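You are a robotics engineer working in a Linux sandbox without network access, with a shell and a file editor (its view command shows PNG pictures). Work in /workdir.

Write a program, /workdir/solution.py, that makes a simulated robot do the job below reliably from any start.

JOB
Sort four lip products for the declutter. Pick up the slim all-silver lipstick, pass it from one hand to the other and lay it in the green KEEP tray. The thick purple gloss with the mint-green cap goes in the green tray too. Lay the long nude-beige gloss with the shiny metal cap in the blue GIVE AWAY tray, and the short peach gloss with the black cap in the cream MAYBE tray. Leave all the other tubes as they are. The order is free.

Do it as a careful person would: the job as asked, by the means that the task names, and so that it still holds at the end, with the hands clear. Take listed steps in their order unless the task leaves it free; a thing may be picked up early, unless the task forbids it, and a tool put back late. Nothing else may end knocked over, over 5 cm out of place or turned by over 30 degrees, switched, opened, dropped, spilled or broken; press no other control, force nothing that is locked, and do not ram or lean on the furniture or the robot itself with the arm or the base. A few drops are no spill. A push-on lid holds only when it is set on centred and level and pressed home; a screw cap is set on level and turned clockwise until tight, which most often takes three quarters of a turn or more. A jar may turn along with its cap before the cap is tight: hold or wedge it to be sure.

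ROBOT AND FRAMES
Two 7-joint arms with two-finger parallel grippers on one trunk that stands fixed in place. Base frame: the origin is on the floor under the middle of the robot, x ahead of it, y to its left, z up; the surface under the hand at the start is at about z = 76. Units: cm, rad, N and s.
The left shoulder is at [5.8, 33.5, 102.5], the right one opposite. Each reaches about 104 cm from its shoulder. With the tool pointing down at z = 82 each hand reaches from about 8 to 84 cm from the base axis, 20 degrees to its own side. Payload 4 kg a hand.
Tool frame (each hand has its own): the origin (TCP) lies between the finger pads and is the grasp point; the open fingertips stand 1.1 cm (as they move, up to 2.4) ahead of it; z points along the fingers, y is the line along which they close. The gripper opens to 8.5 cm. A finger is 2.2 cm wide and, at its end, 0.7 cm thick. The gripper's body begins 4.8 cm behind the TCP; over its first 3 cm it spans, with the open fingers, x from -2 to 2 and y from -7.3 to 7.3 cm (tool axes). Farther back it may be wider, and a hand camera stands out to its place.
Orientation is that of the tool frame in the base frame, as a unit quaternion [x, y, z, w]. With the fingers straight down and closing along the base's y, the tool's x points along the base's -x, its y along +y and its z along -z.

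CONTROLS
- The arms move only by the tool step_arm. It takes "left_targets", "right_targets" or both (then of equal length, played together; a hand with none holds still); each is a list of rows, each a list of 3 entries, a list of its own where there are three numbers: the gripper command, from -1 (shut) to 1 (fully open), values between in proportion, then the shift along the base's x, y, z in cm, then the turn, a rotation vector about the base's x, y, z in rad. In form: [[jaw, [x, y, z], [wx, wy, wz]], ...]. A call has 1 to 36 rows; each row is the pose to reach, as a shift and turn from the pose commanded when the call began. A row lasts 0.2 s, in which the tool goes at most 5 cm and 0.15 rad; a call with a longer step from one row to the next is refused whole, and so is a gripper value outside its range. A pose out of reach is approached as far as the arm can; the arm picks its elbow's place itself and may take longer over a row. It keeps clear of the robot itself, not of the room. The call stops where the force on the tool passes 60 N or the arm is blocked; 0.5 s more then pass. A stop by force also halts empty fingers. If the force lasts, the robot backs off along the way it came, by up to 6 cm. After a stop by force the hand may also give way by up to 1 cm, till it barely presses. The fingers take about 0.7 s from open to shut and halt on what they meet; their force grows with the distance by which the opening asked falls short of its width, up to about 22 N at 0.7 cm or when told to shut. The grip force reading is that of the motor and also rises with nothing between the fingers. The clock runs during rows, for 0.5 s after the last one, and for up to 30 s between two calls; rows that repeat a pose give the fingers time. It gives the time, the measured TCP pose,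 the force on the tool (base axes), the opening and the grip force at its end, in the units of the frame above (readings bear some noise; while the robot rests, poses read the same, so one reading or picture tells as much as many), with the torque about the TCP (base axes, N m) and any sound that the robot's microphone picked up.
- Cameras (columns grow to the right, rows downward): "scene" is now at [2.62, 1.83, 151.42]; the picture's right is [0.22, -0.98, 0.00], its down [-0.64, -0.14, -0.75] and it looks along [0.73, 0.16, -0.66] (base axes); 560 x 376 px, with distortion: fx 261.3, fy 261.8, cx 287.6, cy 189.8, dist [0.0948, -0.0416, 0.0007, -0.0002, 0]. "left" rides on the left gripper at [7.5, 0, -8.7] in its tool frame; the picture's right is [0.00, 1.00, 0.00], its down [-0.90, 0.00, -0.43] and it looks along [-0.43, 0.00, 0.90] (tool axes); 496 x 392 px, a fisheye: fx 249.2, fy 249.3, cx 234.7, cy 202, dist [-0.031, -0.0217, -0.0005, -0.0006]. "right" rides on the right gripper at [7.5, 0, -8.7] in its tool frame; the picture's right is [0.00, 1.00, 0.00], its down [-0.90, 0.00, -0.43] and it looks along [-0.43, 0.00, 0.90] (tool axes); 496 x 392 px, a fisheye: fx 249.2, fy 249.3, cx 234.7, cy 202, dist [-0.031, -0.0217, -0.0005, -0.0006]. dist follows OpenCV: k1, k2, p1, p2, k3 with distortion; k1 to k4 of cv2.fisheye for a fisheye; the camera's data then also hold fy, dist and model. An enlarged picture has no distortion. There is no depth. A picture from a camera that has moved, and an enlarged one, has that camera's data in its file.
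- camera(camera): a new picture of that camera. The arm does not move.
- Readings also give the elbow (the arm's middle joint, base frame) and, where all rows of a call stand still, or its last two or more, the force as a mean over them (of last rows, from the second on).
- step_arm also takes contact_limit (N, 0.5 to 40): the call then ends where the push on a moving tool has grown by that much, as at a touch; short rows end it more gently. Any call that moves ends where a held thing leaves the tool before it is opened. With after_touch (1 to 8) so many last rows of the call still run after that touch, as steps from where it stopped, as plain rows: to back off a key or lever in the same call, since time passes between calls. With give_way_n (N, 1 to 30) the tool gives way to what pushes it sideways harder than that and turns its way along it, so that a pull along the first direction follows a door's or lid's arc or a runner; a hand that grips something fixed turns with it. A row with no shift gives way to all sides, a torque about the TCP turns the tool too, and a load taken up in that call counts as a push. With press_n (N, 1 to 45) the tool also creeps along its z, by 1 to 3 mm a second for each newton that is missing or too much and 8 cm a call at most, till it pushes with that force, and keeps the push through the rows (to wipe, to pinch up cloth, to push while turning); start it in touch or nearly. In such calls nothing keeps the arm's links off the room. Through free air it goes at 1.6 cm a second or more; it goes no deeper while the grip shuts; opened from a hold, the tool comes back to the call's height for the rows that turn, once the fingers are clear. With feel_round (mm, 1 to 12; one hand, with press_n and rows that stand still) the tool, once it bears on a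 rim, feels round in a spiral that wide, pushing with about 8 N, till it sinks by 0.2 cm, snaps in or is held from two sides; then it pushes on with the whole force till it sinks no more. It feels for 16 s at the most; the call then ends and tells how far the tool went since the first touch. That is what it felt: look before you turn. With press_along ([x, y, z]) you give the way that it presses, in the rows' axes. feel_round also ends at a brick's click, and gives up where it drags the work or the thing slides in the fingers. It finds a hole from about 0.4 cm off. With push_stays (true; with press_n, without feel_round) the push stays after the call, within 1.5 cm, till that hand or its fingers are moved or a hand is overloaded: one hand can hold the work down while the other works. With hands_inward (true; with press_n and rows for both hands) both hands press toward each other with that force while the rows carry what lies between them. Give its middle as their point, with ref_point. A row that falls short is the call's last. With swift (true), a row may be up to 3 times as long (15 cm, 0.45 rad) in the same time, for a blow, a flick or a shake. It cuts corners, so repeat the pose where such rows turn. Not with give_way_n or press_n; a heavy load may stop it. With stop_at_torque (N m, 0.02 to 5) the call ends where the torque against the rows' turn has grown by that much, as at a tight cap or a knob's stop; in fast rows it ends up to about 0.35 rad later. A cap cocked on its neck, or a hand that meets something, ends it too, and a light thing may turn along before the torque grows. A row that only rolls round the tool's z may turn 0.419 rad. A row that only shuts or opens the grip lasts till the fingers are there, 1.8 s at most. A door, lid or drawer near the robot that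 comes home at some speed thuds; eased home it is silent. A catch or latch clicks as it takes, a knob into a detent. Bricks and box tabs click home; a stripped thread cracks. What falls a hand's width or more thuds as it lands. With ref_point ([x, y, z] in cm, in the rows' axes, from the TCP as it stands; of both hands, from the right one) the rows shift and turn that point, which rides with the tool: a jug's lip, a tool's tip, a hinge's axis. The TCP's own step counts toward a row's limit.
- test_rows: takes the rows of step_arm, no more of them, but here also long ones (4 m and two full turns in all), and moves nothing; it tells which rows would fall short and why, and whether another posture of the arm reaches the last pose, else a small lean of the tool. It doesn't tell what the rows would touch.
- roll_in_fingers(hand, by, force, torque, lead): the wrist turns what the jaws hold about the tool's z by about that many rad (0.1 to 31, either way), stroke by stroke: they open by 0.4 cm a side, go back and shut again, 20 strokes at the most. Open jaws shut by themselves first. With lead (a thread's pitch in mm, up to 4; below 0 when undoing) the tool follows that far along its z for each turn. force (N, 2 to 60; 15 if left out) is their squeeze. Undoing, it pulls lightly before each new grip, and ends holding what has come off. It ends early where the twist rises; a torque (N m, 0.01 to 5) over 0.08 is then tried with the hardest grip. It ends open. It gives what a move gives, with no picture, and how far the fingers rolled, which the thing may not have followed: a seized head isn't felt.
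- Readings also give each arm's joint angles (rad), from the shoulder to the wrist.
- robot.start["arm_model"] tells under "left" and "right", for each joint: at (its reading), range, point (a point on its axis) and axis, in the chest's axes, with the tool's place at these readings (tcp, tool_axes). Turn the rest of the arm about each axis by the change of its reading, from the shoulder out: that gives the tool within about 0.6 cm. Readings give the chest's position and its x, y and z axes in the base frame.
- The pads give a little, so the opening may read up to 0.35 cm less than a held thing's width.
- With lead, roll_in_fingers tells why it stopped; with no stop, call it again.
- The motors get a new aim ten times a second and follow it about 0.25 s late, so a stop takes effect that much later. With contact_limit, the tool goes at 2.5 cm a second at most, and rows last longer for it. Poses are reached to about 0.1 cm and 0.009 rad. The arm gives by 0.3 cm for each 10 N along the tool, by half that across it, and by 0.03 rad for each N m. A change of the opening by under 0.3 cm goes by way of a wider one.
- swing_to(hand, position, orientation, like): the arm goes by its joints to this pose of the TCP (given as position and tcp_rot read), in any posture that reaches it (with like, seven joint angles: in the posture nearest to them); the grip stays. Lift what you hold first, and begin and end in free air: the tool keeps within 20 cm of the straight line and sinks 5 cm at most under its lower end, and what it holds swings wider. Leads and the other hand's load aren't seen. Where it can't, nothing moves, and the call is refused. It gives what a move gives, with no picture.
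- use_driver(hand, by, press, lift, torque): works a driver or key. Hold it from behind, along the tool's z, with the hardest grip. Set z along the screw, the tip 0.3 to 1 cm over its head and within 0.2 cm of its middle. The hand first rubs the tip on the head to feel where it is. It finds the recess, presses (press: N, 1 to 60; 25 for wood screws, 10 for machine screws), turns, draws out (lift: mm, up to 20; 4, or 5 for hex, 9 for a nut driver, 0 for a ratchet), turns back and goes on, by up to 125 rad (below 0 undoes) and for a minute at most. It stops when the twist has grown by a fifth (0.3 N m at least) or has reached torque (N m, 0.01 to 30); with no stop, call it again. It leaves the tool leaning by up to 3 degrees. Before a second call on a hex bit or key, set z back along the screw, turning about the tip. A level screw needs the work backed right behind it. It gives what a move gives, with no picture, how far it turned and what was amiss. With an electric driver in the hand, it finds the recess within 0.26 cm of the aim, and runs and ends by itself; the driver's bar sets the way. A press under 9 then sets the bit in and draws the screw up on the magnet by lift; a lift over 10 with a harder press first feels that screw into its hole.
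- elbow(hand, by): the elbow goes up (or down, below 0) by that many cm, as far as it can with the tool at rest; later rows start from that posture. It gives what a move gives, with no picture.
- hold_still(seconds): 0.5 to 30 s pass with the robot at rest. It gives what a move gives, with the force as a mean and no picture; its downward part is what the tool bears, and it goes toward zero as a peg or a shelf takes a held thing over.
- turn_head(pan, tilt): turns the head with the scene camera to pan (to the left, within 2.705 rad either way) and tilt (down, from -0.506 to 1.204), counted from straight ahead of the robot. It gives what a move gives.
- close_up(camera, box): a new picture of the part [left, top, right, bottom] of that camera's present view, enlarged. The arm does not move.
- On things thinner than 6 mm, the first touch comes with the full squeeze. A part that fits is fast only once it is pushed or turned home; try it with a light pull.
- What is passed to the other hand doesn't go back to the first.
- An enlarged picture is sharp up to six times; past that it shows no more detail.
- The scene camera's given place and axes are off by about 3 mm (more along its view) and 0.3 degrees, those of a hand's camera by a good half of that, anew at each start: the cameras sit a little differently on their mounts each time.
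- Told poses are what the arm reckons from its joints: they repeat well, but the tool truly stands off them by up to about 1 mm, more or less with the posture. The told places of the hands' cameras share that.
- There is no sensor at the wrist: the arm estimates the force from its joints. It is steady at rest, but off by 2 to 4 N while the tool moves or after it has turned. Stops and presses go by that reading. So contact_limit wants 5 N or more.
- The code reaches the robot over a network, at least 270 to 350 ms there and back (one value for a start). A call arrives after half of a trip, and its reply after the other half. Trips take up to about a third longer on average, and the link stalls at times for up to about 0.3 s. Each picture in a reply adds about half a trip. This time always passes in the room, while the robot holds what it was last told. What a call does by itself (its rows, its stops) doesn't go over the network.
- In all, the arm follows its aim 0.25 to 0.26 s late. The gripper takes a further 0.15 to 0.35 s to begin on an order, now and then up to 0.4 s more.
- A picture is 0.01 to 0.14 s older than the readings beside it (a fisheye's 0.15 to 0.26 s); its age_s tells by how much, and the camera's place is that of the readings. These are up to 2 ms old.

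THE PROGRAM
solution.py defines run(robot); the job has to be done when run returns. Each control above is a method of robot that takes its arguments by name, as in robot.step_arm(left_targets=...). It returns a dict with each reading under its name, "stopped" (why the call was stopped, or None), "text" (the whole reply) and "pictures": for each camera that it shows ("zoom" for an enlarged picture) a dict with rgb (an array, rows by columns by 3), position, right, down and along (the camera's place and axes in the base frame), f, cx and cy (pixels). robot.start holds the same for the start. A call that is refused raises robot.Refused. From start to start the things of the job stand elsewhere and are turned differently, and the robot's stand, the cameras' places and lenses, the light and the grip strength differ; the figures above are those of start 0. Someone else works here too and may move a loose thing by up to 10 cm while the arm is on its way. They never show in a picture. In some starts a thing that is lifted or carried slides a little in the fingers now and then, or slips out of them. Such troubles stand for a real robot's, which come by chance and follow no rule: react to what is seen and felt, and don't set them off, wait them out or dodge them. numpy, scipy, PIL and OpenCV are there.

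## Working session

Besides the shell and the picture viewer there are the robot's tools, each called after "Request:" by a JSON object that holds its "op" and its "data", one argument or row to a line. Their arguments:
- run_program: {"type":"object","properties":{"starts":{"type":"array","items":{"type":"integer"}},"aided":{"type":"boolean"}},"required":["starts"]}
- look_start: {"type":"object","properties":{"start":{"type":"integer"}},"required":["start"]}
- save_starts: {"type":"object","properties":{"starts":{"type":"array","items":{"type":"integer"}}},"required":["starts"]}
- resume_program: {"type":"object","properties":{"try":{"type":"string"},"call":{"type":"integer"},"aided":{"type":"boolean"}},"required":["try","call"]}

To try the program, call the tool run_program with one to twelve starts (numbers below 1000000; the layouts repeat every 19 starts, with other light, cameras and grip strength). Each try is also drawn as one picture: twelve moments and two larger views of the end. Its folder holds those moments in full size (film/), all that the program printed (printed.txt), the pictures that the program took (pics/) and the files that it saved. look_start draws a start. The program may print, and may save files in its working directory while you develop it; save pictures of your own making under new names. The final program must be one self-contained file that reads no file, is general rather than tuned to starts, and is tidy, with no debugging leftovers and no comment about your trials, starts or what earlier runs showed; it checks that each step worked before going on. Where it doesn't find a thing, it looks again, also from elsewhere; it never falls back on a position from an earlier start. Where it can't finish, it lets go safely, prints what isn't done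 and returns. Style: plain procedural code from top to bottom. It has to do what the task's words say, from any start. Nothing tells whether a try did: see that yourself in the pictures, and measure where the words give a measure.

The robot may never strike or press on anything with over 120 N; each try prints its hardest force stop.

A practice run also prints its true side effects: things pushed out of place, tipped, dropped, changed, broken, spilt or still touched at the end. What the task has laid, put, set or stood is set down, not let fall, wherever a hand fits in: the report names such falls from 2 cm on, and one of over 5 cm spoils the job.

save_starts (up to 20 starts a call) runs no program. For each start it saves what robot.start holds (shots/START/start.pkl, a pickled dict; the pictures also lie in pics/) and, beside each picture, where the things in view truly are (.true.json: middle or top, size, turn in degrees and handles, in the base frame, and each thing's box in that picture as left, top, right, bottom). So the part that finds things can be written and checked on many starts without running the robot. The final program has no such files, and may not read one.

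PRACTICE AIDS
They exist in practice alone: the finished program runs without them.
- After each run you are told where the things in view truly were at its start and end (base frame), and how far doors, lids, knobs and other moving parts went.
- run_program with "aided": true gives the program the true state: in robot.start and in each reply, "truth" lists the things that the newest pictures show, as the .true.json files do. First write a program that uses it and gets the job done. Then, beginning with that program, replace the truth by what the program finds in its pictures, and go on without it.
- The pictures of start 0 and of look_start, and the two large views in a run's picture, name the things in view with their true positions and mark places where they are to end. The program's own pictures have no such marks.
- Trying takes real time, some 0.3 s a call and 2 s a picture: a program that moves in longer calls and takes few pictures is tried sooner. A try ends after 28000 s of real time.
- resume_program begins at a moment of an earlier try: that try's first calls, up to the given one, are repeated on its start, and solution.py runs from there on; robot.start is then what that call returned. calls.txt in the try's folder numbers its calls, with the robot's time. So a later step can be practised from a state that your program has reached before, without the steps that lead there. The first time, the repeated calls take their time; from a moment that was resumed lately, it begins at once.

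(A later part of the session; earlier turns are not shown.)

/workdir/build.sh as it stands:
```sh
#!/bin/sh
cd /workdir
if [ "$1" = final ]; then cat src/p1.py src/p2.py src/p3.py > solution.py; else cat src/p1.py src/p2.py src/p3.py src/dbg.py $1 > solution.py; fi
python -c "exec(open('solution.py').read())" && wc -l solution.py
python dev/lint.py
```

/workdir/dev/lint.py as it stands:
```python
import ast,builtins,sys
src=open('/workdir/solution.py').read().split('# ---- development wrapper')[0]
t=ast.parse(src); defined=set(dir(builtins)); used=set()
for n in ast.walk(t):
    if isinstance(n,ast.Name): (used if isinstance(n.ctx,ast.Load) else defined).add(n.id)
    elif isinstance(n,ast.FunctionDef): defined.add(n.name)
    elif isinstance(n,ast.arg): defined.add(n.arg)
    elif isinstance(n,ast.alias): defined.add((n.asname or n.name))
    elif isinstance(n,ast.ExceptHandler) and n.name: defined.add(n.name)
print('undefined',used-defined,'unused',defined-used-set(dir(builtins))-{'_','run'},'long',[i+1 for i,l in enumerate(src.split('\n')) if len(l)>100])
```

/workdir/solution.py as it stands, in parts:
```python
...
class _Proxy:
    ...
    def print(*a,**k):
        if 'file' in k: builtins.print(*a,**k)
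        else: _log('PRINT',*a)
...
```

```bash
cd /workdir && cat src/p1.py
```

```text
"""Sort four lip products into the KEEP, GIVE AWAY and MAYBE trays.

Lengths are in cm and angles in rad, in the base frame unless said otherwise.
A tool pose is the array [x, y, z, heading, pitch, roll]. With all three angles
at zero the fingers point down and the hand camera is on the far side; pitch
swings the fingertips out along the heading, and roll swings them to its left.
A tube or tray that was found is a dict with its middle "at" and its "angle",
which for a tube points toward the cap.
"""
import contextlib
import itertools

import cv2
import numpy as np
from scipy.optimize import minimize
from scipy.spatial.transform import Rotation

TABLE = 76.0
UP = np.array([0.0, 0.0, 1.0])
SIDE = {"left": 1, "right": -1}
OTHER = {"left": "right", "right": "left"}
WORK_MIDDLE = np.array([70.0, 0.0, TABLE])
WORK_HALF_SIZE = np.array([34.0, 46.0])

LEFT_SHOULDER = np.array([5.8, 33.5, 102.5])
WRIST_TO_TCP = 31.0
LONGEST_STRETCH = 72.0
FULL_OPENING = 8.5
PARK_POSE = np.array([42.0, 42.0, 100.0, 0.0, 0.0, 0.0])
PARK_JOINTS = [-0.35, 0.26, -0.2, 1.71, 0.05, 1.17, 0.1]
PITCHES = np.radians(range(0, 56, 5))
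HEADINGS = np.radians(sorted(range(-120, 121, 6), key=abs))
PAD_CLEARANCE = 0.12
RELEASE_GAP = 0.35
CARRY_HEIGHT = 4.5
TRAVEL_HEIGHT = TABLE + 18
REGRASP_COST = 4.0
CHANGE_OF_PLAN_COST = 2.0
FAILED_GRASP_COST = 6.0
LAST_RESORT_COST = 12.0
GIVER_SHIFT = 2.7
PADS_APART = 4.5
RECEIVER_GRIP = {"shift": -2.0, "deeper": 0.3}

# Each part of a tube is (colour, from, to, half width), measured from its middle.
# A tube that has look-alikes on the table must match more strictly.
TUBES = {
    "nude gloss": {"tray": "blue", "length": 11.0, "radius": 0.7,
                   "lookalikes": True, "two_tone": True,
                   "parts": [("beige", -5.0, 0.2, 0.5), ("metal", 0.9, 5.5, 0.55)]},
    "purple gloss": {"tray": "green", "length": 7.9, "radius": 1.12, "lookalikes": False,
                     "parts": [("purple", -3.4, 0.7, 0.85), ("mint", 0.9, 3.95, 1.05)]},
    "silver lipstick": {"tray": "green", "length": 9.6, "radius": 0.62,
                        "lookalikes": True, "two_tone": False,
                        "parts": [("metal", -4.8, 0.0, 0.5), ("satin", 0.0, 4.8, 0.58)]},
    "peach gloss": {"tray": "cream", "length": 6.1, "radius": 0.7, "lookalikes": False,
                    "parts": [("peach", -2.9, -0.6, 0.6), ("black", -0.5, 3.15, 0.72)]},
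}
TO_PASS = "silver lipstick"
FREE_END = dict(TUBES[TO_PASS], parts=[("metal", -4.4, 0.8, 0.5)])
TRIES = 5

TRAYS = ("green", "cream", "blue")
TRAY_OUTER = np.array([8.5, 5.75])
TRAY_INNER = np.array([7.8, 5.0])
TRAY_FLOOR = 0.4
TRAY_HEIGHT = 2.8

# Ranges of log lightness, log red/green and log blue/green, in a picture
# balanced so that the table's wood has the tone WOOD.
WOOD = np.array([0.0, 0.47, -0.2], np.float32)
COLOURS = {
    "wood": ((-2.0, 0.55), (0.33, 1.0), (-0.6, -0.04)),
    "beige": ((0.45, 1.6), (0.10, 0.29), (-0.10, 0.04)),
    "peach": ((0.5, 1.6), (0.07, 0.29), (-0.09, 0.05)),
    "black": ((-3.0, -0.42), (-0.12, 0.24), (-0.12, 0.2)),
    "purple": ((-0.1, 1.4), (0.06, 0.45), (0.13, 0.6)),
    "mint": ((-1.3, 1.6), (-1.0, -0.17), (-0.35, 0.25)),
    "metal": ((-0.2, 1.8), (-0.06, 0.16), (-0.07, 0.27)),
    "satin": ((0.45, 1.8), (-0.045, 0.13), (-0.04, 0.16)),
    "green": ((0.4, 1.25), (-0.2, -0.06), (-0.2, -0.02)),
    "cream": ((0.8, 1.8), (-0.035, 0.12), (-0.12, 0.0)),
    "blue": ((0.4, 1.5), (-0.25, -0.04), (0.07, 0.3)),
    "pale": ((0.25, 2.0), (-0.25, 0.24), (-0.2, 0.3)),
}
COLOUR_FADE = (0.25, 0.08, 0.07)
TRAY_SPREAD = (1.2, 0.075, 0.075)
TWO_TONE_STEP = 0.1


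# ---------------------------------------------------------------- geometry

def wrap(angle):
    return (angle + np.pi) % (2 * np.pi) - np.pi


def direction(angle):
    return np.array([np.cos(angle), np.sin(angle), 0.0])


def tool_axes(angles):
    """The tool's x, y and z axes, as columns, for (heading, pitch, roll)."""
    heading, pitch, roll = angles
    return Rotation.from_euler("ZXY", [heading, roll, -pitch]).as_matrix() * [1, -1, -1]


def tool_angles(axes):
    heading, roll, pitch = Rotation.from_matrix(axes * [1, -1, -1]).as_euler("ZXY")
    return np.array([heading, -pitch, roll])


def to_base(pose, points):
    """Tool-frame points in the base frame."""
    return pose[:3] + points @ tool_axes(pose[3:]).T


def raised(pose, height, back=0.0):
    """A pose lifted by height and drawn back along its fingers."""
    return np.append(to_base(pose, -back * UP) + height * UP, pose[3:])


def level_axes(angle):
    """The level directions along and across an angle, as rows."""
    return np.array([direction(angle), direction(angle + np.pi / 2)])


def to_local(thing, points):
    """Where points lie along and across a tube or tray."""
    return (points - thing["at"]) @ level_axes(thing["angle"]).T


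def outside(thing, half_size, corner, points):
    """Level distance from a rounded rectangle about a thing; negative inside it."""
    over = np.abs(to_local(thing, points)) - half_size + corner
    along, across = over[..., 0], over[..., 1]
    return (np.hypot(np.maximum(along, 0), np.maximum(across, 0))
            + np.minimum(np.maximum(along, across), 0) - corner)


def tip_reach(opening):
    """How far the fingertips stand ahead of the TCP."""
    return np.sqrt(5.715 ** 2 - (opening / 2 - 0.55) ** 2) - 3.27


def hand_boxes(opening):
    """Points on the long edges of boxes, in the tool frame, that cover the gripper."""
    gap, tip = opening / 2, tip_reach(opening)
    finger = [((-1.1, 1.1), (gap, gap + 0.7), (tip - 3.8, tip)),
              ((-0.7, 0.7), (gap, gap + 1.35), (tip - 2.2, tip - 0.6)),
              ((-1.4, 1.4), (gap + 0.2, gap + 1.6), (tip - 5.2, tip - 3.8)),
              ((-1.4, 1.4), (gap + 0.2, gap + 3.3), (tip - 6.5, tip - 4.4)),
              ((-2.0, 2.0), (0.0, gap + 1.6), (-8.5, -4.2)),
              ((-1.0, 1.0), (3.0, 6.3 + gap / 4), (-9.0, tip - 7.0))]
    boxes = [(x, (sign * y[0], sign * y[1]), z) for x, y, z in finger for sign in (1, -1)]
    boxes += [((-5.3, -3.0), (-1.6, 1.6), (-12.2, -8.5)),
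              ((-3.5, 3.5), (-3.5, 3.5), (-18.0, -10.3)),
              ((6.5, 9.8), (-1.5, 1.5), (-11.7, -8.3))]
    return [np.array(list(itertools.product(x, y, np.linspace(*z, 8 if z[1] == tip else 3))))
            for x, y, z in boxes]


def seen_at_level(eye, points, level):
    """Where the lines of sight through points cross the height level."""
    return eye + (points - eye) * (level - eye[2]) / (points[..., 2:] - eye[2])


# ---------------------------------------------------------------- pictures

def project(picture, points):
    """Column and row of base-frame points; far outside for what is out of view."""
    offset = points - np.asarray(picture["position"])
    x, y, z = (offset @ np.asarray(picture[axis]) for axis in ("right", "down", "along"))
    across = np.hypot(x, y) + 1e-9
    angle = np.arctan2(across, z)
    if picture.get("model") == "fisheye":
        radius = angle * np.polyval([*picture["dist"][3::-1], 1], angle ** 2)
    else:
        radius = np.tan(np.minimum(angle, 1.2))
        if picture.get("dist") is not None:
            radius = radius * np.polyval([*picture["dist"][1::-1], 1], radius ** 2)
    column = picture["cx"] + picture["f"] * radius * x / across
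    row = picture["cy"] + picture.get("fy", picture["f"]) * radius * y / across
    return np.where(angle < 0.98, column, -1e4), row


def tones(rgb):
    """Log lightness and two log colour ratios, balanced on the wood in view."""
    red, green, blue = np.moveaxis(np.log(np.asarray(rgb, np.float32) + 8), 2, 0)
    tone = np.dstack([(red + green + blue) / 3, red - green, blue - green])
    tone = cv2.GaussianBlur(tone, (0, 0), 0.7)
    wood = tone[(tone[..., 1] > 0.27) & (tone[..., 2] < 0.05)]
    reference = np.median(wood, axis=0) if len(wood) > 500 else WOOD + np.float32([4.3, 0, 0])
    return tone - reference + WOOD


def likeness(tone, colour):
    """From 0 to 1, how well each pixel fits a colour; 0 where nothing was seen."""
    miss = 0.0
    for channel, (low, high) in enumerate(COLOURS[colour]):
        value = tone[..., channel]
        miss = miss + (np.maximum(np.maximum(low - value, value - high), 0)
                       / COLOUR_FADE[channel]) ** 2
    return np.nan_to_num(np.clip(1 - np.sqrt(miss), 0, 1))


def plane_grid(middle, half_size, step, axes=np.eye(3)):
    """Points of a plane, with rows along the first axis and columns along the second."""
    first, second = (np.arange(-half, half + step / 2, step) for half in half_size)
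    return middle + first[:, None, None] * axes[0] + second[None, :, None] * axes[1]


def flatten(pictures, grid):
    """The tones seen at the grid's points; later pictures win, NaN is unseen."""
    flat = np.full(grid.shape, np.nan, np.float32)
    for picture in pictures:
        column, row = project(picture, grid)
        seen = cv2.remap(picture["tone"], column.astype(np.float32), row.astype(np.float32),
                         cv2.INTER_LINEAR, borderValue=(np.nan,) * 3)
        flat = np.where(np.isnan(seen), flat, seen)
    return flat


def silhouette(picture, points):
    """Which pixels of a picture the convex body around the points covers."""
    column, row = project(picture, points)
    pixels = np.rint(np.column_stack([column, row])[column > -1e3]).astype(np.int32)
    covered = np.zeros(picture["rgb"].shape[:2], np.uint8)
    if len(pixels):
        cv2.fillConvexPoly(covered, cv2.convexHull(pixels), 1)
    return cv2.dilate(covered, np.ones((7, 7), np.uint8)) > 0


def without_trays(picture, trays):
    """The picture with each tray's own colour turned to wood, so that what lies in it shows."""
    tone = picture["tone"].copy()
    not_wood = (likeness(tone, "wood") < 0.5) & ~np.isnan(tone[..., 0])
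    for tray in trays.values():
        foot = plane_grid(tray["at"], TRAY_OUTER, 0.5, level_axes(tray["angle"])).reshape(-1, 3)
        covered = not_wood & silhouette(picture, np.vstack([foot, foot + TRAY_HEIGHT * UP]))
        if covered.any():
            apart = (tone - np.median(tone[covered], axis=0)) / TRAY_SPREAD
            tone[covered & (np.linalg.norm(apart, axis=2) < 1)] = WOOD
    return dict(picture, tone=tone)


# ---------------------------------------------------------------- finding things

def patch(reach, step, angle, start, end, half_width):
    """A soft-edged, turned rectangle on a square kernel."""
    count = int(reach / step) + 1
    first, second = np.mgrid[-count:count + 1, -count:count + 1].astype(np.float32) * step
    along = first * float(np.cos(angle)) + second * float(np.sin(angle))
    across = second * float(np.cos(angle)) - first * float(np.sin(angle))
    depth = np.minimum(np.minimum(along - start, end - along), half_width - np.abs(across))
    return np.clip(depth / step + 0.5, 0, 1)


def match_shape(shape, flat, step, angles):
    """Per cell, the best score and its angle: each part has its colour, its surround has not."""
    end = shape["length"] / 2
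    reach = np.hypot(end + 1, shape["radius"] + 1)
    maps = [likeness(flat, part[0]) for part in shape["parts"]]
    best = np.zeros(flat.shape[:2])
    best_angle = np.zeros(flat.shape[:2])
    for angle in angles:
        whole = patch(reach, step, angle, -end - 0.1, end + 0.1, shape["radius"] + 0.1)
        score = 1.0
        for seen, (_, start, stop, half) in zip(maps, shape["parts"]):
            inner = patch(reach, step, angle, start, stop, half)
            ring = patch(reach, step, angle, start - 1, stop + 1, half + 1) * (1 - whole)
            kernel = inner / inner.sum() - ring / ring.sum()
            fit = cv2.filter2D(seen, -1, kernel, borderType=cv2.BORDER_CONSTANT)
            score = score * np.maximum(fit, 0)
        best_angle[score > best] = angle
        best = np.maximum(best, score)
    return best ** (1 / len(maps)), best_angle


def peak(scores):
    return np.unravel_index(scores.argmax(), scores.shape)


def fit_in_plane(shape, pictures, at, axes, slack, turns):
    """Middle, turn and score of the best match within slack of at, along and across the axes."""
    grid = plane_grid(at, np.add(slack, (6.8, 2.9)), 0.08, axes)
    scores, angles = match_shape(shape, flatten(pictures, grid), 0.08, np.radians(turns))
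    scores *= (np.abs((grid - at) @ np.transpose(axes)) < slack).all(axis=2)
    cell = peak(scores)
    return grid[cell], angles[cell], scores[cell]


def fit_tube(shape, pictures, at, angle):
    """The exact place of a tube that lies about at the given place and angle, either way round."""
    fits = []
    for way in (angle, angle + np.pi):
        middle, turn, score = fit_in_plane(shape, pictures, at, level_axes(way), (2.2, 0.6),
                                           range(-6, 7))
        fits.append({"at": middle, "angle": way + turn, "score": score})
    return max(fits, key=lambda fit: fit["score"])


def is_really(tube, pictures, strict):
    """Whether a match is slim and even in colour; if strict, also right in length and tones."""
    shape = TUBES[tube["name"]]
    grid = plane_grid(tube["at"], (8, 4.5), 0.1, level_axes(tube["angle"]))
    flat = flatten(pictures, grid)
    along, across = np.moveaxis(to_local(tube, grid), 2, 0)
    flanks = [sign * across > shape["radius"] + 0.2 for sign in (1, -1)]
    core = np.abs(across) < 0.35
    wood = likeness(flat, "wood")
    light = np.maximum(likeness(flat, "metal"), likeness(flat, "beige"))
    redness = []
    for way, (colour, start, stop, half) in zip((-1, 1), shape["parts"]):
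        seen = likeness(flat, colour)
        for middle in (0.75 * start + 0.25 * stop, 0.25 * start + 0.75 * stop):
            stretch = np.abs(along - middle) < (stop - start) / 4
            within = seen[stretch & (np.abs(across) < half)].mean()
            if within - max(seen[stretch & flank].mean() for flank in flanks) < 0.25:
                return False
        tip = core & (np.abs(way * along - max(-start, stop) + 0.6) < 0.4)
        beyond = core & (np.abs(way * along - shape["length"] / 2 - 1.2) < 0.5)
        if strict and (light[beyond].mean() > 0.5 or (wood > seen)[tip].mean() > 0.3):
            return False
        redness.append(np.nanmedian(flat[core & (along > start) & (along < stop), 1]))
    return not strict or (np.ptp(redness) > TWO_TONE_STEP) == shape["two_tone"]


def floor_under(trays, point):
    """Height of the table, or of a tray's floor, under a point."""
    in_tray = any(outside(tray, TRAY_INNER, 1.0, point) < 0.3 for tray in trays.values())
    return TABLE + TRAY_FLOOR * in_tray


def behind_wall(trays, eye, point):
    """Whether a tray's near wall stands between the eye and a point."""
    at_rim = seen_at_level(eye, point, TABLE + TRAY_HEIGHT)
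    return any(outside(tray, TRAY_OUTER, 1.5, point) < 0 < outside(tray, TRAY_INNER, 1.0, at_rim)
               for tray in trays.values())


def find_tube(scene, name, pictures, middle, half_size, among_others=True):
    """The named tube, if it lies in the level area about middle; else None."""
    shape, trays = TUBES[name], scene["trays"]
    pictures = [without_trays(picture, trays) for picture in pictures]
    eye = np.asarray(pictures[0]["position"])
    grid = plane_grid(np.append(middle[:2], TABLE + shape["radius"]), np.add(half_size, 5), 0.25)
    scores, angles = match_shape(shape, flatten(pictures, grid), 0.25, np.radians(range(0, 360, 6)))
    scores *= (np.abs(grid - middle)[..., :2] < half_size).all(axis=2)
    strict = among_others and shape["lookalikes"]
    best, least = None, 0.65 if strict else 0.42
    for _ in range(12):
        cell = peak(scores)
        if scores[cell] < 0.8 * least:
            break
        level = floor_under(trays, grid[cell]) + shape["radius"]
        tube = fit_tube(shape, pictures, seen_at_level(eye, grid[cell], level), angles[cell])
        tube["name"] = name
        is_other = any(outside(scene["tubes"][other], (3, 1.5), 0, tube["at"]) < 0
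                       for other in scene["done"] - {name})
        if (tube["score"] > least and not is_other and not behind_wall(trays, eye, tube["at"])
                and is_really(tube, pictures, strict)):
            best, least = tube, tube["score"]
        scores[outside({"at": grid[cell], "angle": angles[cell]}, (5, 1.2), 0, grid) < 0] = 0
    return best


def outside_outline(tray, eye, points):
    """Distance of level points from the outline that a tray has, seen from eye."""
    distances = []
    for level in (0.2, TRAY_HEIGHT / 2, TRAY_HEIGHT - 0.2):
        behind = seen_at_level(eye, points, TABLE + level)
        taper = 0.12 * (TRAY_HEIGHT - level)
        distances.append(outside(tray, TRAY_OUTER - taper, 1.5, behind))
    return np.min(distances, axis=0)


def fit_tray(guess, pictures):
    """The exact place of a tray near a guess, or None if no tray's outline is there."""
    eye = np.asarray(pictures[0]["position"])
    grid = plane_grid(guess["at"] + 1.4 * UP, (15, 15), 0.25)
    flat = flatten(pictures, grid)
    pale, wood = likeness(flat, "pale"), likeness(flat, "wood")

    def shifted(change):
        return {"at": guess["at"] + [change[0], change[1], 0],
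                "angle": guess["angle"] + change[2] / 8}

    def misfit(change):
        covered = np.clip(0.5 - outside_outline(shifted(change), eye, grid) / 0.6, 0, 1)
        return np.sum(covered * (3 * wood - pale))

    simplex = np.vstack([np.zeros(3), np.eye(3)])
    change = minimize(misfit, simplex[0], method="Nelder-Mead",
                      options={"initial_simplex": simplex, "xatol": 0.03, "fatol": 0.5}).x
    distance = outside_outline(shifted(change), eye, grid)
    seen = ~np.isnan(flat[..., 0])
    within, around = seen & (distance < -0.4), seen & (distance > 0.4) & (distance < 1.2)
    if (np.hypot(*change[:2]) > 5 or around.sum() < 300 or wood[within].mean() > 0.08
            or pale[within].mean() < 0.3 or pale[around].mean() > 0.3):
        return None
    return shifted(change)


def find_tray(colour, pictures):
    """The tray of that colour, if the pictures show it well; else None."""
    grid = plane_grid(WORK_MIDDLE + TRAY_HEIGHT / 2 * UP, WORK_HALF_SIZE + 10, 0.5)
    flat = flatten(pictures, grid)
    length, width = TRAY_OUTER + 0.7
    shape = {"length": 2 * length, "radius": width, "parts": [(colour, -length, length, width)]}
    scores, angles = match_shape(shape, flat, 0.5, np.radians(range(0, 180, 10)))
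    eye = np.asarray(pictures[0]["position"])
    looked_at = seen_at_level(eye, eye + pictures[0]["along"], TABLE)
    scores *= np.linalg.norm(grid - looked_at, axis=2) < 0.7 * (eye[2] - TABLE)
    for _ in range(4):
        cell = peak(scores)
        if scores[cell] < 0.2:
            break
        for angle in (angles[cell], angles[cell] + np.pi / 2):
            tray = fit_tray({"at": np.append(grid[cell][:2], TABLE), "angle": angle}, pictures)
            if tray:
                inside = flat[outside(tray, TRAY_INNER, 1.0, grid) < 0]
                if max(TRAYS, key=lambda other: likeness(inside, other).sum()) == colour:
                    return tray
        scores[np.linalg.norm(grid - grid[cell], axis=2) < 8] = 0
    return None


def clutter_map(pictures, trays, middle, half_size, step, without=None):
    """Signed distance to whatever is not wood, a tray or the tube given as without."""
    eye = np.asarray(pictures[0]["position"])
    grid = plane_grid(np.append(middle[:2], TABLE + 0.7), half_size, step)
    flat = flatten(pictures, grid)
    reddish = flat[..., 1] + flat[..., 2] > 0.45
    taken = ((likeness(flat, "wood") < 0.3) | reddish) & ~np.isnan(flat[..., 0])
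    for tray in trays.values():
        taken &= outside_outline(tray, eye, grid) > 0.6
    if without:
        shape = TUBES[without["name"]]
        size = (shape["length"] / 2 + shape["radius"] * 0.6, shape["radius"] * 1.15)
        taken &= outside(without, size, 0, seen_at_level(eye, grid, without["at"][2])) > 0
    speck = np.ones((2 * round(0.2 / step) + 1,) * 2, np.uint8)
    taken = cv2.morphologyEx(taken.astype(np.uint8), cv2.MORPH_OPEN, speck)
    distance = (cv2.distanceTransform(1 - taken, cv2.DIST_L2, cv2.DIST_MASK_PRECISE)
                - cv2.distanceTransform(taken, cv2.DIST_L2, cv2.DIST_MASK_PRECISE))
    return {"distance": np.minimum(distance * step, 20), "corner": grid[0, 0], "step": step,
            "eye": eye}


def clutter_distance(clutter, points):
    """Level distance of points from the clutter; large beyond the map."""
    cell = np.rint((points[..., :2] - clutter["corner"][:2]) / clutter["step"]).astype(int)
    held_in = np.clip(cell, 0, np.subtract(clutter["distance"].shape, 1))
    distance = clutter["distance"][held_in[..., 0], held_in[..., 1]]
    return np.where((cell == held_in).all(axis=-1), distance, 20.0)
```

```bash
cd /workdir && cat src/p2.py
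```

```text
# ---------------------------------------------------------------- planning

def wrist_offset(hand, places, angles):
    """The way from the shoulder to the wrist when the tool is at these places."""
    return places - WRIST_TO_TCP * tool_axes(angles)[:, 2] - LEFT_SHOULDER * [1, SIDE[hand], 1]


def within_reach(hand, pose):
    """The pose, drawn in as far as needed to keep the elbow bent."""
    x, y, z = wrist_offset(hand, pose[:3], pose[3:])
    excess = max(np.hypot(x, y) - np.sqrt(LONGEST_STRETCH ** 2 - z ** 2), 0)
    return np.append(pose[:3] - excess * direction(np.arctan2(y, x)), pose[3:])


def strain(hand, places, angles):
    """The cost of holding the tool at these places and angles; infinite out of reach."""
    wrist = wrist_offset(hand, places, angles)
    stretch = np.linalg.norm(wrist, axis=-1)
    twist = np.abs(angles[0] - np.arctan2(wrist[..., 1], wrist[..., 0]))
    cost = 0.4 * np.maximum(stretch - 69, 0) ** 2 + np.maximum(twist - 1.5, 0)
    in_reach = (stretch > 33) & (stretch < LONGEST_STRETCH) & (twist < 2.25)
    return np.where(in_reach, cost, np.inf)


def crowding(room):
    """The cost of having only this much room."""
    return 8 * np.maximum(0.8 - room, 0) ** 2 + 0.3 * np.maximum(2 - room, 0)


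def room_for(scene, name, points):
    """The least distance of each set of points from tray walls, other tubes and tall things."""
    height = points[..., 2] - TABLE
    clutter = scene["clutter"]
    behind = seen_at_level(clutter["eye"], points, TABLE + 0.7)
    # A thing that stands as high as a point covers the table from its foot to behind it.
    tall = np.max([clutter_distance(clutter, place)
                   for place in (points, (points + behind) / 2, behind)], axis=0) - 1
    among_tubes = name in scene["tubes"] and outside(scene["tubes"][name], (9, 9), 9, points) < 0
    gaps = [np.where((height < 4) | among_tubes, 20, tall)]
    for tray in scene["trays"].values():
        wall = np.abs(outside(tray, (TRAY_INNER + TRAY_OUTER) / 2, 1.3, points)) - 0.35
        gaps.append(np.maximum(wall, height - TRAY_HEIGHT))
    for other in scene["done"] - {name}:
        shape = TUBES[other]
        beside = outside(scene["tubes"][other], (shape["length"] / 2, shape["radius"]), 0, points)
        gaps.append(np.maximum(beside, height - TRAY_FLOOR - 2 * shape["radius"]))
    return np.min(gaps, axis=0).min(axis=-1)


def make_grip(name, pitch, shift=0.0, by_ends=False, deeper=0.0):
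    """How a tube sits in the tool frame when it lies level and the tool has that pitch.

    The pads reach down nearly to the tube's underside, or by deeper more, and meet it
    shift ahead of its middle. The axis points toward the cap.
    """
    shape = TUBES[name]
    width = shape["length"] if by_ends else 2 * shape["radius"]
    sin, cos = np.sin(pitch), np.cos(pitch)
    ahead, above = np.array([cos, 0, sin]), np.array([sin, 0, -cos])
    depth = shape["radius"] - PAD_CLEARANCE + deeper
    contact = min(2.2, depth / max(sin, 0.01)) / cos
    middle = ([-1.1, 0, tip_reach(width)] + depth * above
              + (contact / 2 - depth * sin / cos - shift) * ahead)
    return {"name": name, "width": width, "pitch": pitch, "by_ends": by_ends, "middle": middle,
            "axis": np.array([0, 1, 0]) if by_ends else ahead}


def best_place(scene, hand, grip, area, step=0.3):
    """Cost and tool pose for laying a held tube down in a tray or an area of that size."""
    name = grip["name"]
    length, radius = TUBES[name]["length"], TUBES[name]["radius"]
    middle = np.append(area["at"][:2], floor_under(scene["trays"], area["at"]) + radius)
    spots = plane_grid(middle, (5.4, 2.7), step, level_axes(area["angle"])).reshape(-1, 3)
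    gripper = np.vstack(hand_boxes(grip["width"] + 2 * RELEASE_GAP)) - grip["middle"]
    shared = any(TUBES[other]["tray"] == TUBES[name]["tray"]
                 for other in TUBES.keys() - scene["done"] - {name})
    leans = [(grip["pitch"], roll) for roll in (0, 0.13, -0.13, 0.26, -0.26)]
    if grip["by_ends"]:
        leans = [(pitch, 0) for pitch in PITCHES]
    best = (np.inf, None)
    for lean, heading in itertools.product(leans, area.get("headings", HEADINGS)):
        angles = (heading, *lean)
        axes = tool_axes(angles)
        body, along = gripper @ axes.T, axes @ grip["axis"]
        across = np.cross(UP, along)
        drop = max(PAD_CLEARANCE - radius - body[:, 2].min(), 0)
        places = spots + drop * UP - axes @ grip["middle"]
        outline = np.array([part * length * along + side * radius * across
                            for part in np.linspace(-0.5, 0.5, 9) for side in (1, -1)])
        margin = -outside(area, TRAY_INNER, 1.0, spots[:, None] + outline[[0, 1, -2, -1]]).max(1)
        cost = strain(hand, places, angles) + 3 * drop + 0.02 * np.hypot(*(spots - middle).T[:2])
        cost += 1.5 * shared * np.maximum(2.2 - np.abs((spots - middle) @ across), 0)
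        hopeful = (margin > 0.25) & (drop < 0.9) & (cost + crowding(margin) < best[0])
        for batch in np.array_split(np.flatnonzero(hopeful), 4):
            batch = batch[cost[batch] + crowding(margin[batch]) < best[0]]
            if len(batch):
                total = cost[batch] + sum(
                    crowding(room_for(scene, name, spots[batch, None] + points))
                    for points in (outline, body + drop * UP))
                if total.min() < best[0]:
                    best = (total.min(), np.append(places[batch[total.argmin()]], angles))
    return best


def laying_cost(scene, hand, grip):
    """A quick estimate of the cost of getting a tube, held so, into its tray."""
    tray = scene["trays"][TUBES[grip["name"]]["tray"]]
    return 2 * grip["pitch"] + best_place(scene, hand, grip, tray, step=0.9)[0]


def grasp_pose(grip, tube):
    """The tool pose at which a lying tube sits in the fingers as the grip says."""
    heading = wrap(tube["angle"] + np.arctan2(grip["axis"][1], grip["axis"][0]))
    angles = (heading, grip["pitch"], 0)
    return np.append(tube["at"] - tool_axes(angles) @ grip["middle"], angles)


def view_pose(grip, tube, height, back):
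    """A pose short of a grasp, from which the hand camera sees the whole tube."""
    centred = make_grip(grip["name"], grip["pitch"], by_ends=grip["by_ends"])
    return raised(grasp_pose(dict(centred, axis=grip["axis"]), tube), height, back)


def grip_choices(scene, name):
    """The grips that may be taken on a tube, each with its "hand", its "cost" and what is "next".

    A grip that cannot go on to the "tray" or to the other "hand" goes to the "table",
    where the tube can be picked up in a better way.
    """
    giving = name == TO_PASS and not scene["passed"]
    hands = [scene["receiver"]] if name == TO_PASS and scene["passed"] else list(SIDE)
    style = RECEIVER_GRIP if giving else {}
    costs = {(hand, pitch): laying_cost(scene, hand, make_grip(name, pitch, **style))
             for hand in hands for pitch in PITCHES}
    least = min(costs.values())
    if least == np.inf:
        raise RuntimeError(f"the tray for the {name} is out of reach")
    if giving:
        scene["receiver"], costs = min(costs, key=costs.get)[0], {}
    offers = []
    length = TUBES[name]["length"]
    farthest = int(length / 2 - 0.7)
    for hand in hands:
        for pitch, shift in itertools.product(PITCHES, range(-farthest, farthest + 1)):
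            cost = costs.get((hand, pitch), np.inf)
            offers.append((hand, make_grip(name, pitch, shift), cost, 0.6 * abs(shift)))
        if giving and hand != scene["receiver"]:
            for pitch in PITCHES[:4]:
                offers.append((hand, make_grip(name, pitch, GIVER_SHIFT), least + 2 * pitch, 0))
        if length < FULL_OPENING:
            extra = 1.5 if length < FULL_OPENING - 1.5 else LAST_RESORT_COST
            for shift in (0, 0.6, -0.6):
                grip = make_grip(name, 0, shift, by_ends=True)
                offers.append((hand, grip, laying_cost(scene, hand, grip), extra + abs(shift)))
    choices = []
    for hand, grip, cost, extra in offers:
        cost, goal = min((cost, "hand" if giving else "tray"),
                         (least + REGRASP_COST + 2 * grip["pitch"], "table"))
        choices += [dict(grip, hand=hand, axis=way * grip["axis"], cost=cost + extra, next=goal)
                    for way in (1, -1)]
    return sorted(choices, key=lambda grip: grip["cost"])


def best_grasp(scene, tube, pictures, grips, planned=None):
    """The grip, with its "pose" and "opening", that picks a tube up and spares its neighbours."""
    near = clutter_map(pictures, scene["trays"], tube["at"], (10, 10), 0.1, without=tube)
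    best = {"cost": np.inf}
    for grip, gap in itertools.product(grips, (1.2, 0.7, 0.4)):
        pose = grasp_pose(grip, tube)
        opening = min(grip["width"] + 2 * gap, FULL_OPENING)
        cost = grip["cost"] + strain(grip["hand"], pose[:3] + 4 * UP, pose[3:]) + crowding(gap)
        cost += FAILED_GRASP_COST * sum(np.linalg.norm(pose[:3] - at) < 1 for at in scene["failed"])
        if planned and (grip["hand"] != planned["hand"] or abs(pose[3] - planned["pose"][3]) > 1):
            cost += CHANGE_OF_PLAN_COST
        if cost < best["cost"]:
            points = to_base(pose, np.vstack(hand_boxes(opening) + hand_boxes(grip["width"])))
            low = points[points[:, 2] < TABLE + 1.6]
            room = room_for(scene, tube["name"], points)
            cost += crowding(room) + crowding(clutter_distance(near, low).min())
            cost += 2 * LAST_RESORT_COST * (room < 0.1)
            if cost < best["cost"]:
                best = dict(grip, cost=cost, pose=pose, opening=opening)
    if best["cost"] == np.inf:
        raise RuntimeError(f"the {tube['name']} is out of reach")
    return best


def free_area(scene):
    """An empty piece of table that both hands reach, for tubes lying crosswise."""
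    spots = plane_grid(np.array([50.0, 0.0, TABLE]), (6, 14), 1.0).reshape(-1, 3)
    room = np.min([clutter_distance(scene["clutter"], spots),
                   *(outside(tray, TRAY_OUTER, 1.5, spots) for tray in scene["trays"].values())],
                  axis=0)
    worth = np.minimum(room, 11) - 0.2 * np.linalg.norm(spots - spots.mean(axis=0), axis=1)
    return {"at": spots[worth.argmax()], "angle": np.pi / 2, "headings": (np.pi / 2, -np.pi / 2)}


def way_round(scene, hand, grip, begin, end):
    """A pose between two others that leads a held tube round other things, not over them."""
    poses = np.linspace(begin, end, 21)
    tube = grip["middle"] + np.outer((-0.4, 0, 0.4), TUBES[grip["name"]]["length"] * grip["axis"])
    tube_way, hand_way = (np.array([to_base(pose, points) for pose in poses])
                          for points in (tube, np.vstack(hand_boxes(grip["width"]))))
    bulge = 1 - np.abs(np.linspace(-1, 1, len(poses)))[:, None, None]
    halfway = poses[len(poses) // 2]

    def cost(shift):
        way = tube_way + bulge * shift
        risk = np.clip(1 - clutter_distance(scene["clutter"], way) / 2, 0, 1).sum(axis=1)
        for tray in scene["trays"].values():
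            risk += 0.25 * (outside(tray, TRAY_OUTER, 1.5, way) < 1).sum(axis=1)
        steps = np.linalg.norm(np.gradient(way[:, 1], axis=0), axis=1)
        room = room_for(scene, grip["name"], hand_way + bulge * shift)
        return ((risk + 0.25) @ steps + crowding(room).sum()
                + min(strain(hand, halfway[:3] + shift, halfway[3:]), 10))

    shifts = plane_grid(np.zeros(3), (24, 24), 4.0).reshape(-1, 3)
    return np.append(halfway[:3] + min(shifts, key=cost), halfway[3:])


def receiving_grip(scene, given):
    """The grip that takes the lipstick by its free end and suits the tray best."""
    ahead = given["axis"] * np.sign(given["axis"][0])
    held_at = (make_grip(TO_PASS, 0)["middle"] - given["middle"]) @ ahead
    if held_at < 0.8:
        raise RuntimeError(f"too little of the {TO_PASS} stands out to take it over")
    style = dict(RECEIVER_GRIP, shift=min(RECEIVER_GRIP["shift"], held_at - PADS_APART))
    grips = [make_grip(TO_PASS, max(pitch, given["pitch"]), **style) for pitch in PITCHES]
    taken = min(grips, key=lambda grip: laying_cost(scene, scene["receiver"], grip))
    return dict(taken, axis=taken["axis"] * np.sign(given["axis"][0]), next="tray")


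def measure_grip(grip, pose, picture):
    """How the lipstick really sits in a hand at that pose, from a side view of its free end."""
    axes = tool_axes(pose[3:])
    sin, cos = np.sin(grip["pitch"]), np.cos(grip["pitch"])
    plane = np.array([[cos, 0, sin], [sin, 0, -cos]]) @ axes.T
    middle, turn, score = fit_in_plane(FREE_END, [picture], to_base(pose, grip["middle"]), plane,
                                       (2.5, 2.5), range(-40, 41, 2))
    if score < 0.3:
        raise RuntimeError(f"the free end of the {TO_PASS} is not to be seen")
    return dict(grip, pitch=grip["pitch"] - turn, middle=(middle - pose[:3]) @ axes,
                axis=Rotation.from_rotvec([0, turn, 0]).apply(grip["axis"]))


def handover_poses(scene, given, taken):
    """Poses of the giving and the receiving hand, leaning toward each other at a right angle."""
    lean = SIDE[scene["receiver"]] * np.pi / 4
    receiver_axes = tool_axes((0, 0, -lean))
    tilt = receiver_axes @ tool_axes((0, taken["pitch"], -lean)).T
    giver_axes = tilt @ tool_axes((0, given["pitch"], lean))
    middle = free_area(scene)["at"] + (CARRY_HEIGHT + 0.5) * UP
    return [np.append(middle - axes @ grip["middle"], tool_angles(axes))
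            for axes, grip in ((giver_axes, given), (receiver_axes, taken))]


def best_view(scene, spot):
    """Cost, hand and tool pose for a look at a spot with a hand camera."""
    views = []
    for hand, pitch in itertools.product(SIDE, PITCHES):
        x, y, _ = spot - LEFT_SHOULDER * [1, SIDE[hand], 1]
        angles = (np.arctan2(y, x), pitch, 0)
        pose = np.append(spot + 4 * UP - 10 * tool_axes(angles)[:, 2], angles)
        room = room_for(scene, None, to_base(pose, np.vstack(hand_boxes(FULL_OPENING))))
        cost = strain(hand, pose[:3], angles) + pitch if room > 1 else np.inf
        views.append((cost, hand, pose))
    return min(views, key=lambda view: view[0])
```

```bash
cd /workdir && cat src/p3.py
```

```text
# ---------------------------------------------------------------- moving and looking

def pose_of(rig, hand):
    axes = Rotation.from_quat(rig["reading"][f"{hand}_tcp_rot"]).as_matrix()
    return np.append(rig["reading"][f"{hand}_position"], tool_angles(axes))


def turn_between(begin, end):
    return Rotation.from_matrix(tool_axes(end[3:]) @ tool_axes(begin[3:]).T).as_rotvec()


def play(rig, hand, path, **options):
    """Take a hand along a list of poses, of which the first is where it stands."""
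    jaw = float(np.clip(2 * rig["opening"][hand] / FULL_OPENING - 1, -1, 1))
    for first in range(0, len(path) - 1, 36):
        rows = [[jaw, (pose - path[first])[:3].tolist(), turn_between(path[first], pose).tolist()]
                for pose in path[first + 1:first + 37]]
        rig["reading"] = rig["robot"].step_arm(**{f"{hand}_targets": rows}, **options)
        if rig["reading"]["stopped"]:
            break


def set_opening(rig, hand, opening):
    rig["opening"][hand] = opening
    play(rig, hand, [pose_of(rig, hand)] * 4)


def release(rig, hand, gap=RELEASE_GAP):
    set_opening(rig, hand, rig["held"].pop(hand)["width"] + 2 * gap)


def check_holds(rig):
    """Raise if the width of a hand's fingers shows that the tube it should hold is not there."""
    for hand, grip in rig["held"].items():
        if not -0.6 < rig["reading"][f"{hand}_grip_width"] - grip["width"] < 0.3:
            release(rig, hand, gap=1.0)
            raise RuntimeError(f"the {hand} hand has not got the {grip['name']}")


def close_on(rig, hand, grip):
    set_opening(rig, hand, grip["width"] - 1.1)
    rig["held"][hand] = grip
    check_holds(rig)


def move(rig, hand, *goals, short_by=0.5, **options):
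    """Move smoothly through poses; raise if the hand ends short of the last or a tube is lost."""
    path = [pose_of(rig, hand)]
    for goal in goals:
        change = goal - path[-1]
        count = 2 + int(max(np.linalg.norm(change[:3]) / 2.6, np.abs(change[3:]).sum() / 0.085))
        eased = (1 - np.cos(np.linspace(0, np.pi, count + 1)[1:])) / 2
        path += [within_reach(hand, pose) for pose in path[-1] + np.outer(eased, change)]
    play(rig, hand, path + path[-1:], **options)
    check_holds(rig)
    reached = pose_of(rig, hand)
    if (np.linalg.norm((reached - path[-1])[:3]) > short_by
            or np.linalg.norm(turn_between(reached, path[-1])) > 0.06):
        raise RuntimeError(f"the {hand} hand stopped short")


def aloft(pose):
    """The pose, lifted above the things on the table."""
    return raised(pose, max(TRAVEL_HEIGHT - pose[2], 0))


def park(rig, hand):
    """Bring an empty hand out to its own side, where it hides nothing."""
    goal = PARK_POSE * [1, SIDE[hand], 1, 1, 1, 1]
    pose = pose_of(rig, hand)
    if np.abs(pose - goal).max() < 0.5:
        return
    if pose[2] < TRAVEL_HEIGHT - 1:
        clear = raised(pose, 0, back=5)
        move(rig, hand, clear, aloft(clear), short_by=3)
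    turn = Rotation.from_matrix(tool_axes(goal[3:])).as_quat()
    try:
        rig["reading"] = rig["robot"].swing_to(hand=hand, position=goal[:3].tolist(),
                                               orientation=turn.tolist(), like=PARK_JOINTS)
    except rig["robot"].Refused:
        move(rig, hand, goal, short_by=10)


def travel(rig, hand, goal, opening):
    """Bring an empty hand to a pose, with the other hand out of its way."""
    if OTHER[hand] not in rig["held"]:
        park(rig, OTHER[hand])
    rig["opening"][hand] = opening
    pose = pose_of(rig, hand)
    far = np.linalg.norm((goal - pose)[:2]) > 12
    overhead = [aloft(pose), aloft(goal)] if far else []
    move(rig, hand, *overhead, goal)


def hand_picture(rig, hand):
    """A picture from a hand's camera, with the grippers blanked out."""
    picture = rig["robot"].camera(camera=hand)["pictures"][hand]
    tone = tones(picture["rgb"])
    for owner in SIDE:
        for box in hand_boxes(rig["reading"][f"{owner}_grip_width"])[:12]:
            tone[silhouette(picture, to_base(pose_of(rig, owner), box))] = np.nan
    return dict(picture, tone=tone)


def measure_tray(scene, colour, pictures):
    """Note and return where a tray stands now; None if it is not in the pictures."""
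    last = scene["trays"].get(colour)
    tray = (last and fit_tray(last, pictures)) or find_tray(colour, pictures)
    if tray:
        scene["trays"][colour] = tray
        # The tubes that lie in a tray go along when it is moved.
        for tube in (scene["tubes"][name] for name in scene["done"]):
            if last and TUBES[tube["name"]]["tray"] == colour:
                turn = wrap(2 * (tray["angle"] - last["angle"])) / 2
                offset = Rotation.from_rotvec(turn * UP).apply(tube["at"] - last["at"])
                tube.update(at=tray["at"] + offset, angle=tube["angle"] + turn)
    return tray


def survey(rig, scene):
    """Park both hands and take the table in: one whole picture and four enlarged parts."""
    for hand in SIDE:
        park(rig, hand)
    if scene["surveyed"] == rig["reading"]["time"]:
        return
    scene["surveyed"] = rig["reading"]["time"]
    whole = rig["robot"].camera(camera="scene")["pictures"]["scene"]
    rows, columns = whole["rgb"].shape[:2]
    pictures = [whole]
    for quarter in itertools.product((-0.5, 0.5), repeat=2):
        middle = WORK_MIDDLE + np.append(quarter * WORK_HALF_SIZE, 0)
        column, row = project(whole, plane_grid(middle, WORK_HALF_SIZE / 2 + 1, 2.0))
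        box = np.clip([column.min(), row.min(), column.max(), row.max()], 0, [columns, rows] * 2)
        reply = rig["robot"].close_up(camera="scene", box=box.astype(int).tolist())
        pictures.append(reply["pictures"]["zoom"])
    scene["pictures"] = [dict(picture, tone=tones(picture["rgb"])) for picture in pictures]
    for colour in TRAYS:
        measure_tray(scene, colour, scene["pictures"])
    scene["clutter"] = clutter_map(scene["pictures"], scene["trays"], WORK_MIDDLE,
                                   WORK_HALF_SIZE + 12, 0.25)


def close_looks(rig, scene, spots):
    """Pictures of the spots in turn, each with its spot, from whichever hand gets there."""
    for spot in spots:
        cost, hand, pose = best_view(scene, np.append(spot[:2], TABLE))
        if cost < np.inf:
            travel(rig, hand, pose, FULL_OPENING)
            yield [hand_picture(rig, hand)], spot


def locate_tray(rig, scene, colour):
    """Make sure that a tray's place is known, searching with the hand cameras if need be."""
    if colour in scene["trays"]:
        return
    spots = plane_grid(WORK_MIDDLE, (18, 27), 18.0).reshape(-1, 3)[::-1]
    if not any(measure_tray(scene, colour, close) for close, _ in close_looks(rig, scene, spots)):
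        raise LookupError(f"the {colour} tray is not to be seen")


def seen_in_tray(scene, name, pictures):
    """Whether a tube has both ends inside its own tray; None if it is not seen there at all."""
    tray = measure_tray(scene, TUBES[name]["tray"], pictures)
    tube = tray and find_tube(scene, name, pictures, tray["at"], (7, 7), among_others=False)
    if not tube:
        return None
    scene["tubes"][name] = tube
    ends = tube["at"] + np.outer((-0.5, 0.5), TUBES[name]["length"] * direction(tube["angle"]))
    return outside(tray, TRAY_INNER, 1.0, ends).max() < 0.3


def is_sorted(rig, scene, name, pictures=None):
    """Whether a tube lies in its own tray, by these pictures or else by close looks."""
    if name == TO_PASS and not scene["passed"]:
        return False
    if pictures and seen_in_tray(scene, name, pictures):
        return True
    spots = scene["trays"][TUBES[name]["tray"]]["at"] + [[0, 0, 0], [-3, 6, 0], [-3, -6, 0]]
    for close, _ in close_looks(rig, scene, spots):
        inside = seen_in_tray(scene, name, close)
        if inside is not None:
            return inside
    return False


def locate_tube(rig, scene, name):
    """Find a tube in the survey, or else with the hand cameras, the likeliest places first.

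    The same sighting in the survey is believed only a few times, in case it is a false one.
    """
    tube = find_tube(scene, name, scene["pictures"], WORK_MIDDLE, WORK_HALF_SIZE)
    if tube and sum(np.linalg.norm(tube["at"] - at) < 2 for at in scene["sightings"][name]) < 3:
        scene["sightings"][name].append(tube["at"])
        return tube
    last = scene["tubes"][name]["at"] if name in scene["tubes"] else WORK_MIDDLE
    spots = plane_grid(WORK_MIDDLE - [3, 0, 0], (24, 32), 16.0).reshape(-1, 3)
    spots = sorted(spots, key=lambda spot: np.linalg.norm(spot - last))
    likely = [thing["at"] for thing in (tube, *scene["trays"].values()) if thing]
    for pictures, spot in close_looks(rig, scene, [last, *likely, *spots]):
        tube = find_tube(scene, name, pictures, spot, (14, 14))
        if tube:
            return tube
    raise LookupError(f"the {name} is not to be seen")


# ---------------------------------------------------------------- the job

def pick_up(rig, scene, tube):
    """Pick a tube up with the hand that suits it best, and return that hand."""
    name = tube["name"]
    choices = grip_choices(scene, name)
    grip = best_grasp(scene, tube, scene["pictures"], choices)
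    for _ in range(3):
        planned, expected = grip, tube["at"]
        travel(rig, grip["hand"], view_pose(grip, tube, 4, back=5), max(grip["opening"], 5))
        pictures = [hand_picture(rig, grip["hand"])]
        for colour, tray in scene["trays"].items():
            if outside(tray, TRAY_OUTER, 1.5, expected) < 4:
                measure_tray(scene, colour, pictures)
        tube = find_tube(scene, name, pictures, expected, (12, 12))
        if not tube:
            raise RuntimeError(f"the {name} is not where it was seen")
        scene["tubes"][name] = tube
        grip = best_grasp(scene, tube, pictures, choices, planned)
        change = np.abs(grip["pose"] - planned["pose"])
        if grip["hand"] == planned["hand"] and change[:3].max() < 2.5 and change[3:].max() < 0.3:
            break

    hand, expected = grip["hand"], tube["at"]
    travel(rig, hand, view_pose(grip, tube, 3.5, back=1), grip["opening"])
    picture = without_trays(hand_picture(rig, hand), scene["trays"])
    tube = fit_tube(TUBES[name], [picture], expected, tube["angle"])
    if tube["score"] < 0.3 or np.linalg.norm(tube["at"] - expected) > 1:
        raise RuntimeError(f"the {name} has moved")
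    pose = grasp_pose(grip, tube)
    try:
        move(rig, hand, raised(pose, 3))
        move(rig, hand, pose, short_by=0.3, contact_limit=10)
        close_on(rig, hand, grip)
    except RuntimeError:
        scene["failed"].append(pose[:3])
        raise
    move(rig, hand, raised(pose, TABLE + CARRY_HEIGHT - tube["at"][2]))
    return hand


def pass_over(rig, scene, giver):
    """Pass the held tube to the other hand, low over free table, and return that hand."""
    receiver = OTHER[giver]
    for _ in range(3):
        given = rig["held"][giver]
        taken = receiving_grip(scene, given)
        giver_pose, receiver_pose = handover_poses(scene, given, taken)
        move(rig, giver, np.append(giver_pose[:2], pose_of(rig, giver)[2:]), giver_pose)
        travel(rig, receiver, raised(receiver_pose, 0, back=7), taken["width"] + 2.8)
        seen = measure_grip(given, pose_of(rig, giver), hand_picture(rig, receiver))
        if (np.abs(seen["middle"] - given["middle"]).max() < 0.5
                and abs(seen["pitch"] - given["pitch"]) < 0.09):
            break
        rig["held"][giver] = seen
    else:
        raise RuntimeError(f"the {TO_PASS} does not sit still in the {giver} hand")
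    move(rig, receiver, raised(receiver_pose, 0, back=3))
    move(rig, receiver, receiver_pose, short_by=0.5, contact_limit=10)
    close_on(rig, receiver, taken)
    release(rig, giver, gap=0.8)
    check_holds(rig)
    scene["passed"] = True
    park(rig, giver)
    return receiver


def carry_to(rig, scene, hand, pose):
    """Level the held tube, then carry it, just clear of the trays, to above a pose."""
    grip = rig["held"][hand]
    now = pose_of(rig, hand)
    level = np.array([*now[:4], pose[4], 0])
    level[:3] += to_base(now, grip["middle"]) - to_base(level, grip["middle"])
    height = TABLE + CARRY_HEIGHT + TUBES[grip["name"]]["radius"]
    goals = [raised(goal, height - to_base(goal, grip["middle"])[2]) for goal in (level, pose)]
    if np.linalg.norm((pose - now)[:2]) > 12:
        goals.insert(1, way_round(scene, hand, grip, *goals))
    move(rig, hand, *goals)


def set_down(rig, scene, hand, pose):
    """Lower the held tube to a pose, let it go and draw the hand back."""
    carry_to(rig, scene, hand, pose)
    move(rig, hand, pose, short_by=0.8, contact_limit=8)
    release(rig, hand)
    move(rig, hand, raised(pose, 3.5))
    travel(rig, hand, raised(pose, 4, back=7), FULL_OPENING)


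def lay_on_table(rig, scene, hand):
    grip = rig["held"][hand]
    _, pose = best_place(scene, hand, grip, free_area(scene))
    if pose is None:
        raise RuntimeError(f"there is no free place for the {grip['name']}")
    set_down(rig, scene, hand, pose)


def lay_in_tray(rig, scene, hand):
    """Lay the held tube in its tray, after a close look at the tray and what lies in it."""
    grip = rig["held"][hand]
    name, colour = grip["name"], TUBES[grip["name"]]["tray"]
    moved = np.inf
    for _ in range(4):
        tray = scene["trays"][colour]
        _, pose = best_place(scene, hand, grip, tray)
        if pose is None:
            raise RuntimeError(f"the {hand} hand finds no place in the {colour} tray")
        if moved < 2:
            break
        carry_to(rig, scene, hand, pose)
        if not measure_tray(scene, colour, [hand_picture(rig, hand)]):
            del scene["trays"][colour]
            raise RuntimeError(f"the {colour} tray is not where it was seen")
        moved = np.linalg.norm(scene["trays"][colour]["at"] - tray["at"])
    set_down(rig, scene, hand, pose)
    if not is_sorted(rig, scene, name, [hand_picture(rig, hand)]):
        raise RuntimeError(f"the {name} is not seen in the {colour} tray")
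    scene["done"].add(name)


def advance(rig, scene, name):
    """See whether a tube is sorted; if it is not, take it a step further."""
    colour = TUBES[name]["tray"]
    survey(rig, scene)
    locate_tray(rig, scene, colour)
    if name in scene["done"] and is_sorted(rig, scene, name, scene["pictures"]):
        return
    scene["done"].discard(name)
    tube = scene["tubes"][name] = locate_tube(rig, scene, name)
    in_tray = outside(scene["trays"][colour], TRAY_OUTER, 1.5, tube["at"]) < 0
    if in_tray and is_sorted(rig, scene, name):
        scene["done"].add(name)
        return
    hand = pick_up(rig, scene, tube)
    if rig["held"][hand]["next"] == "hand":
        hand = pass_over(rig, scene, hand)
    if rig["held"][hand]["next"] == "tray":
        lay_in_tray(rig, scene, hand)
    else:
        lay_on_table(rig, scene, hand)


def let_go(rig, scene):
    """Lay down whatever is still held: on free table, or failing that where the hand is."""
    for hand in list(rig["held"]):
        try:
            park(rig, OTHER[hand])
            lay_on_table(rig, scene, hand)
        except (RuntimeError, rig["robot"].Refused):
            if hand in rig["held"]:
                pose = pose_of(rig, hand)
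                play(rig, hand, np.linspace(pose, raised(pose, TABLE - pose[2]), 20),
                     contact_limit=8)
                release(rig, hand)


def run(robot):
    rig = {"robot": robot, "reading": robot.turn_head(pan=0.0, tilt=0.83), "held": {},
           "opening": dict.fromkeys(SIDE, FULL_OPENING)}
    scene = {"tubes": {}, "trays": {}, "done": set(), "passed": False, "receiver": None,
             "surveyed": None, "sightings": {name: [] for name in TUBES}, "failed": []}
    # The second round checks that every tube still lies in its tray, and mends what does not.
    for name in [*TUBES, *TUBES]:
        for _ in range(TRIES):
            try:
                advance(rig, scene, name)
            except (RuntimeError, LookupError, robot.Refused) as trouble:
                print(f"A step failed: {trouble}.")
                let_go(rig, scene)
                if isinstance(trouble, LookupError):
                    break
            if name in scene["done"]:
                break
    for hand in SIDE:
        with contextlib.suppress(RuntimeError, robot.Refused):
            park(rig, hand)
    if not scene["passed"]:
        print(f"Not done: the {TO_PASS} was not passed from one hand to the other.")
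    for name in sorted(TUBES.keys() - scene["done"]):
        print(f"Not done: the {name} is not in the {TUBES[name]['tray']} tray.")
```

```bash
cd /workdir && ./build.sh final && grep -n "truth\|open(\|pickle\|imwrite" solution.py; python -c "print([ (s,s%19) for s in range(250012,250021)])"
```

```text
1110 solution.py
undefined set() unused set() long []
[(250012, 10), (250013, 11), (250014, 12), (250015, 13), (250016, 14), (250017, 15), (250018, 16), (250019, 17), (250020, 18)]
```

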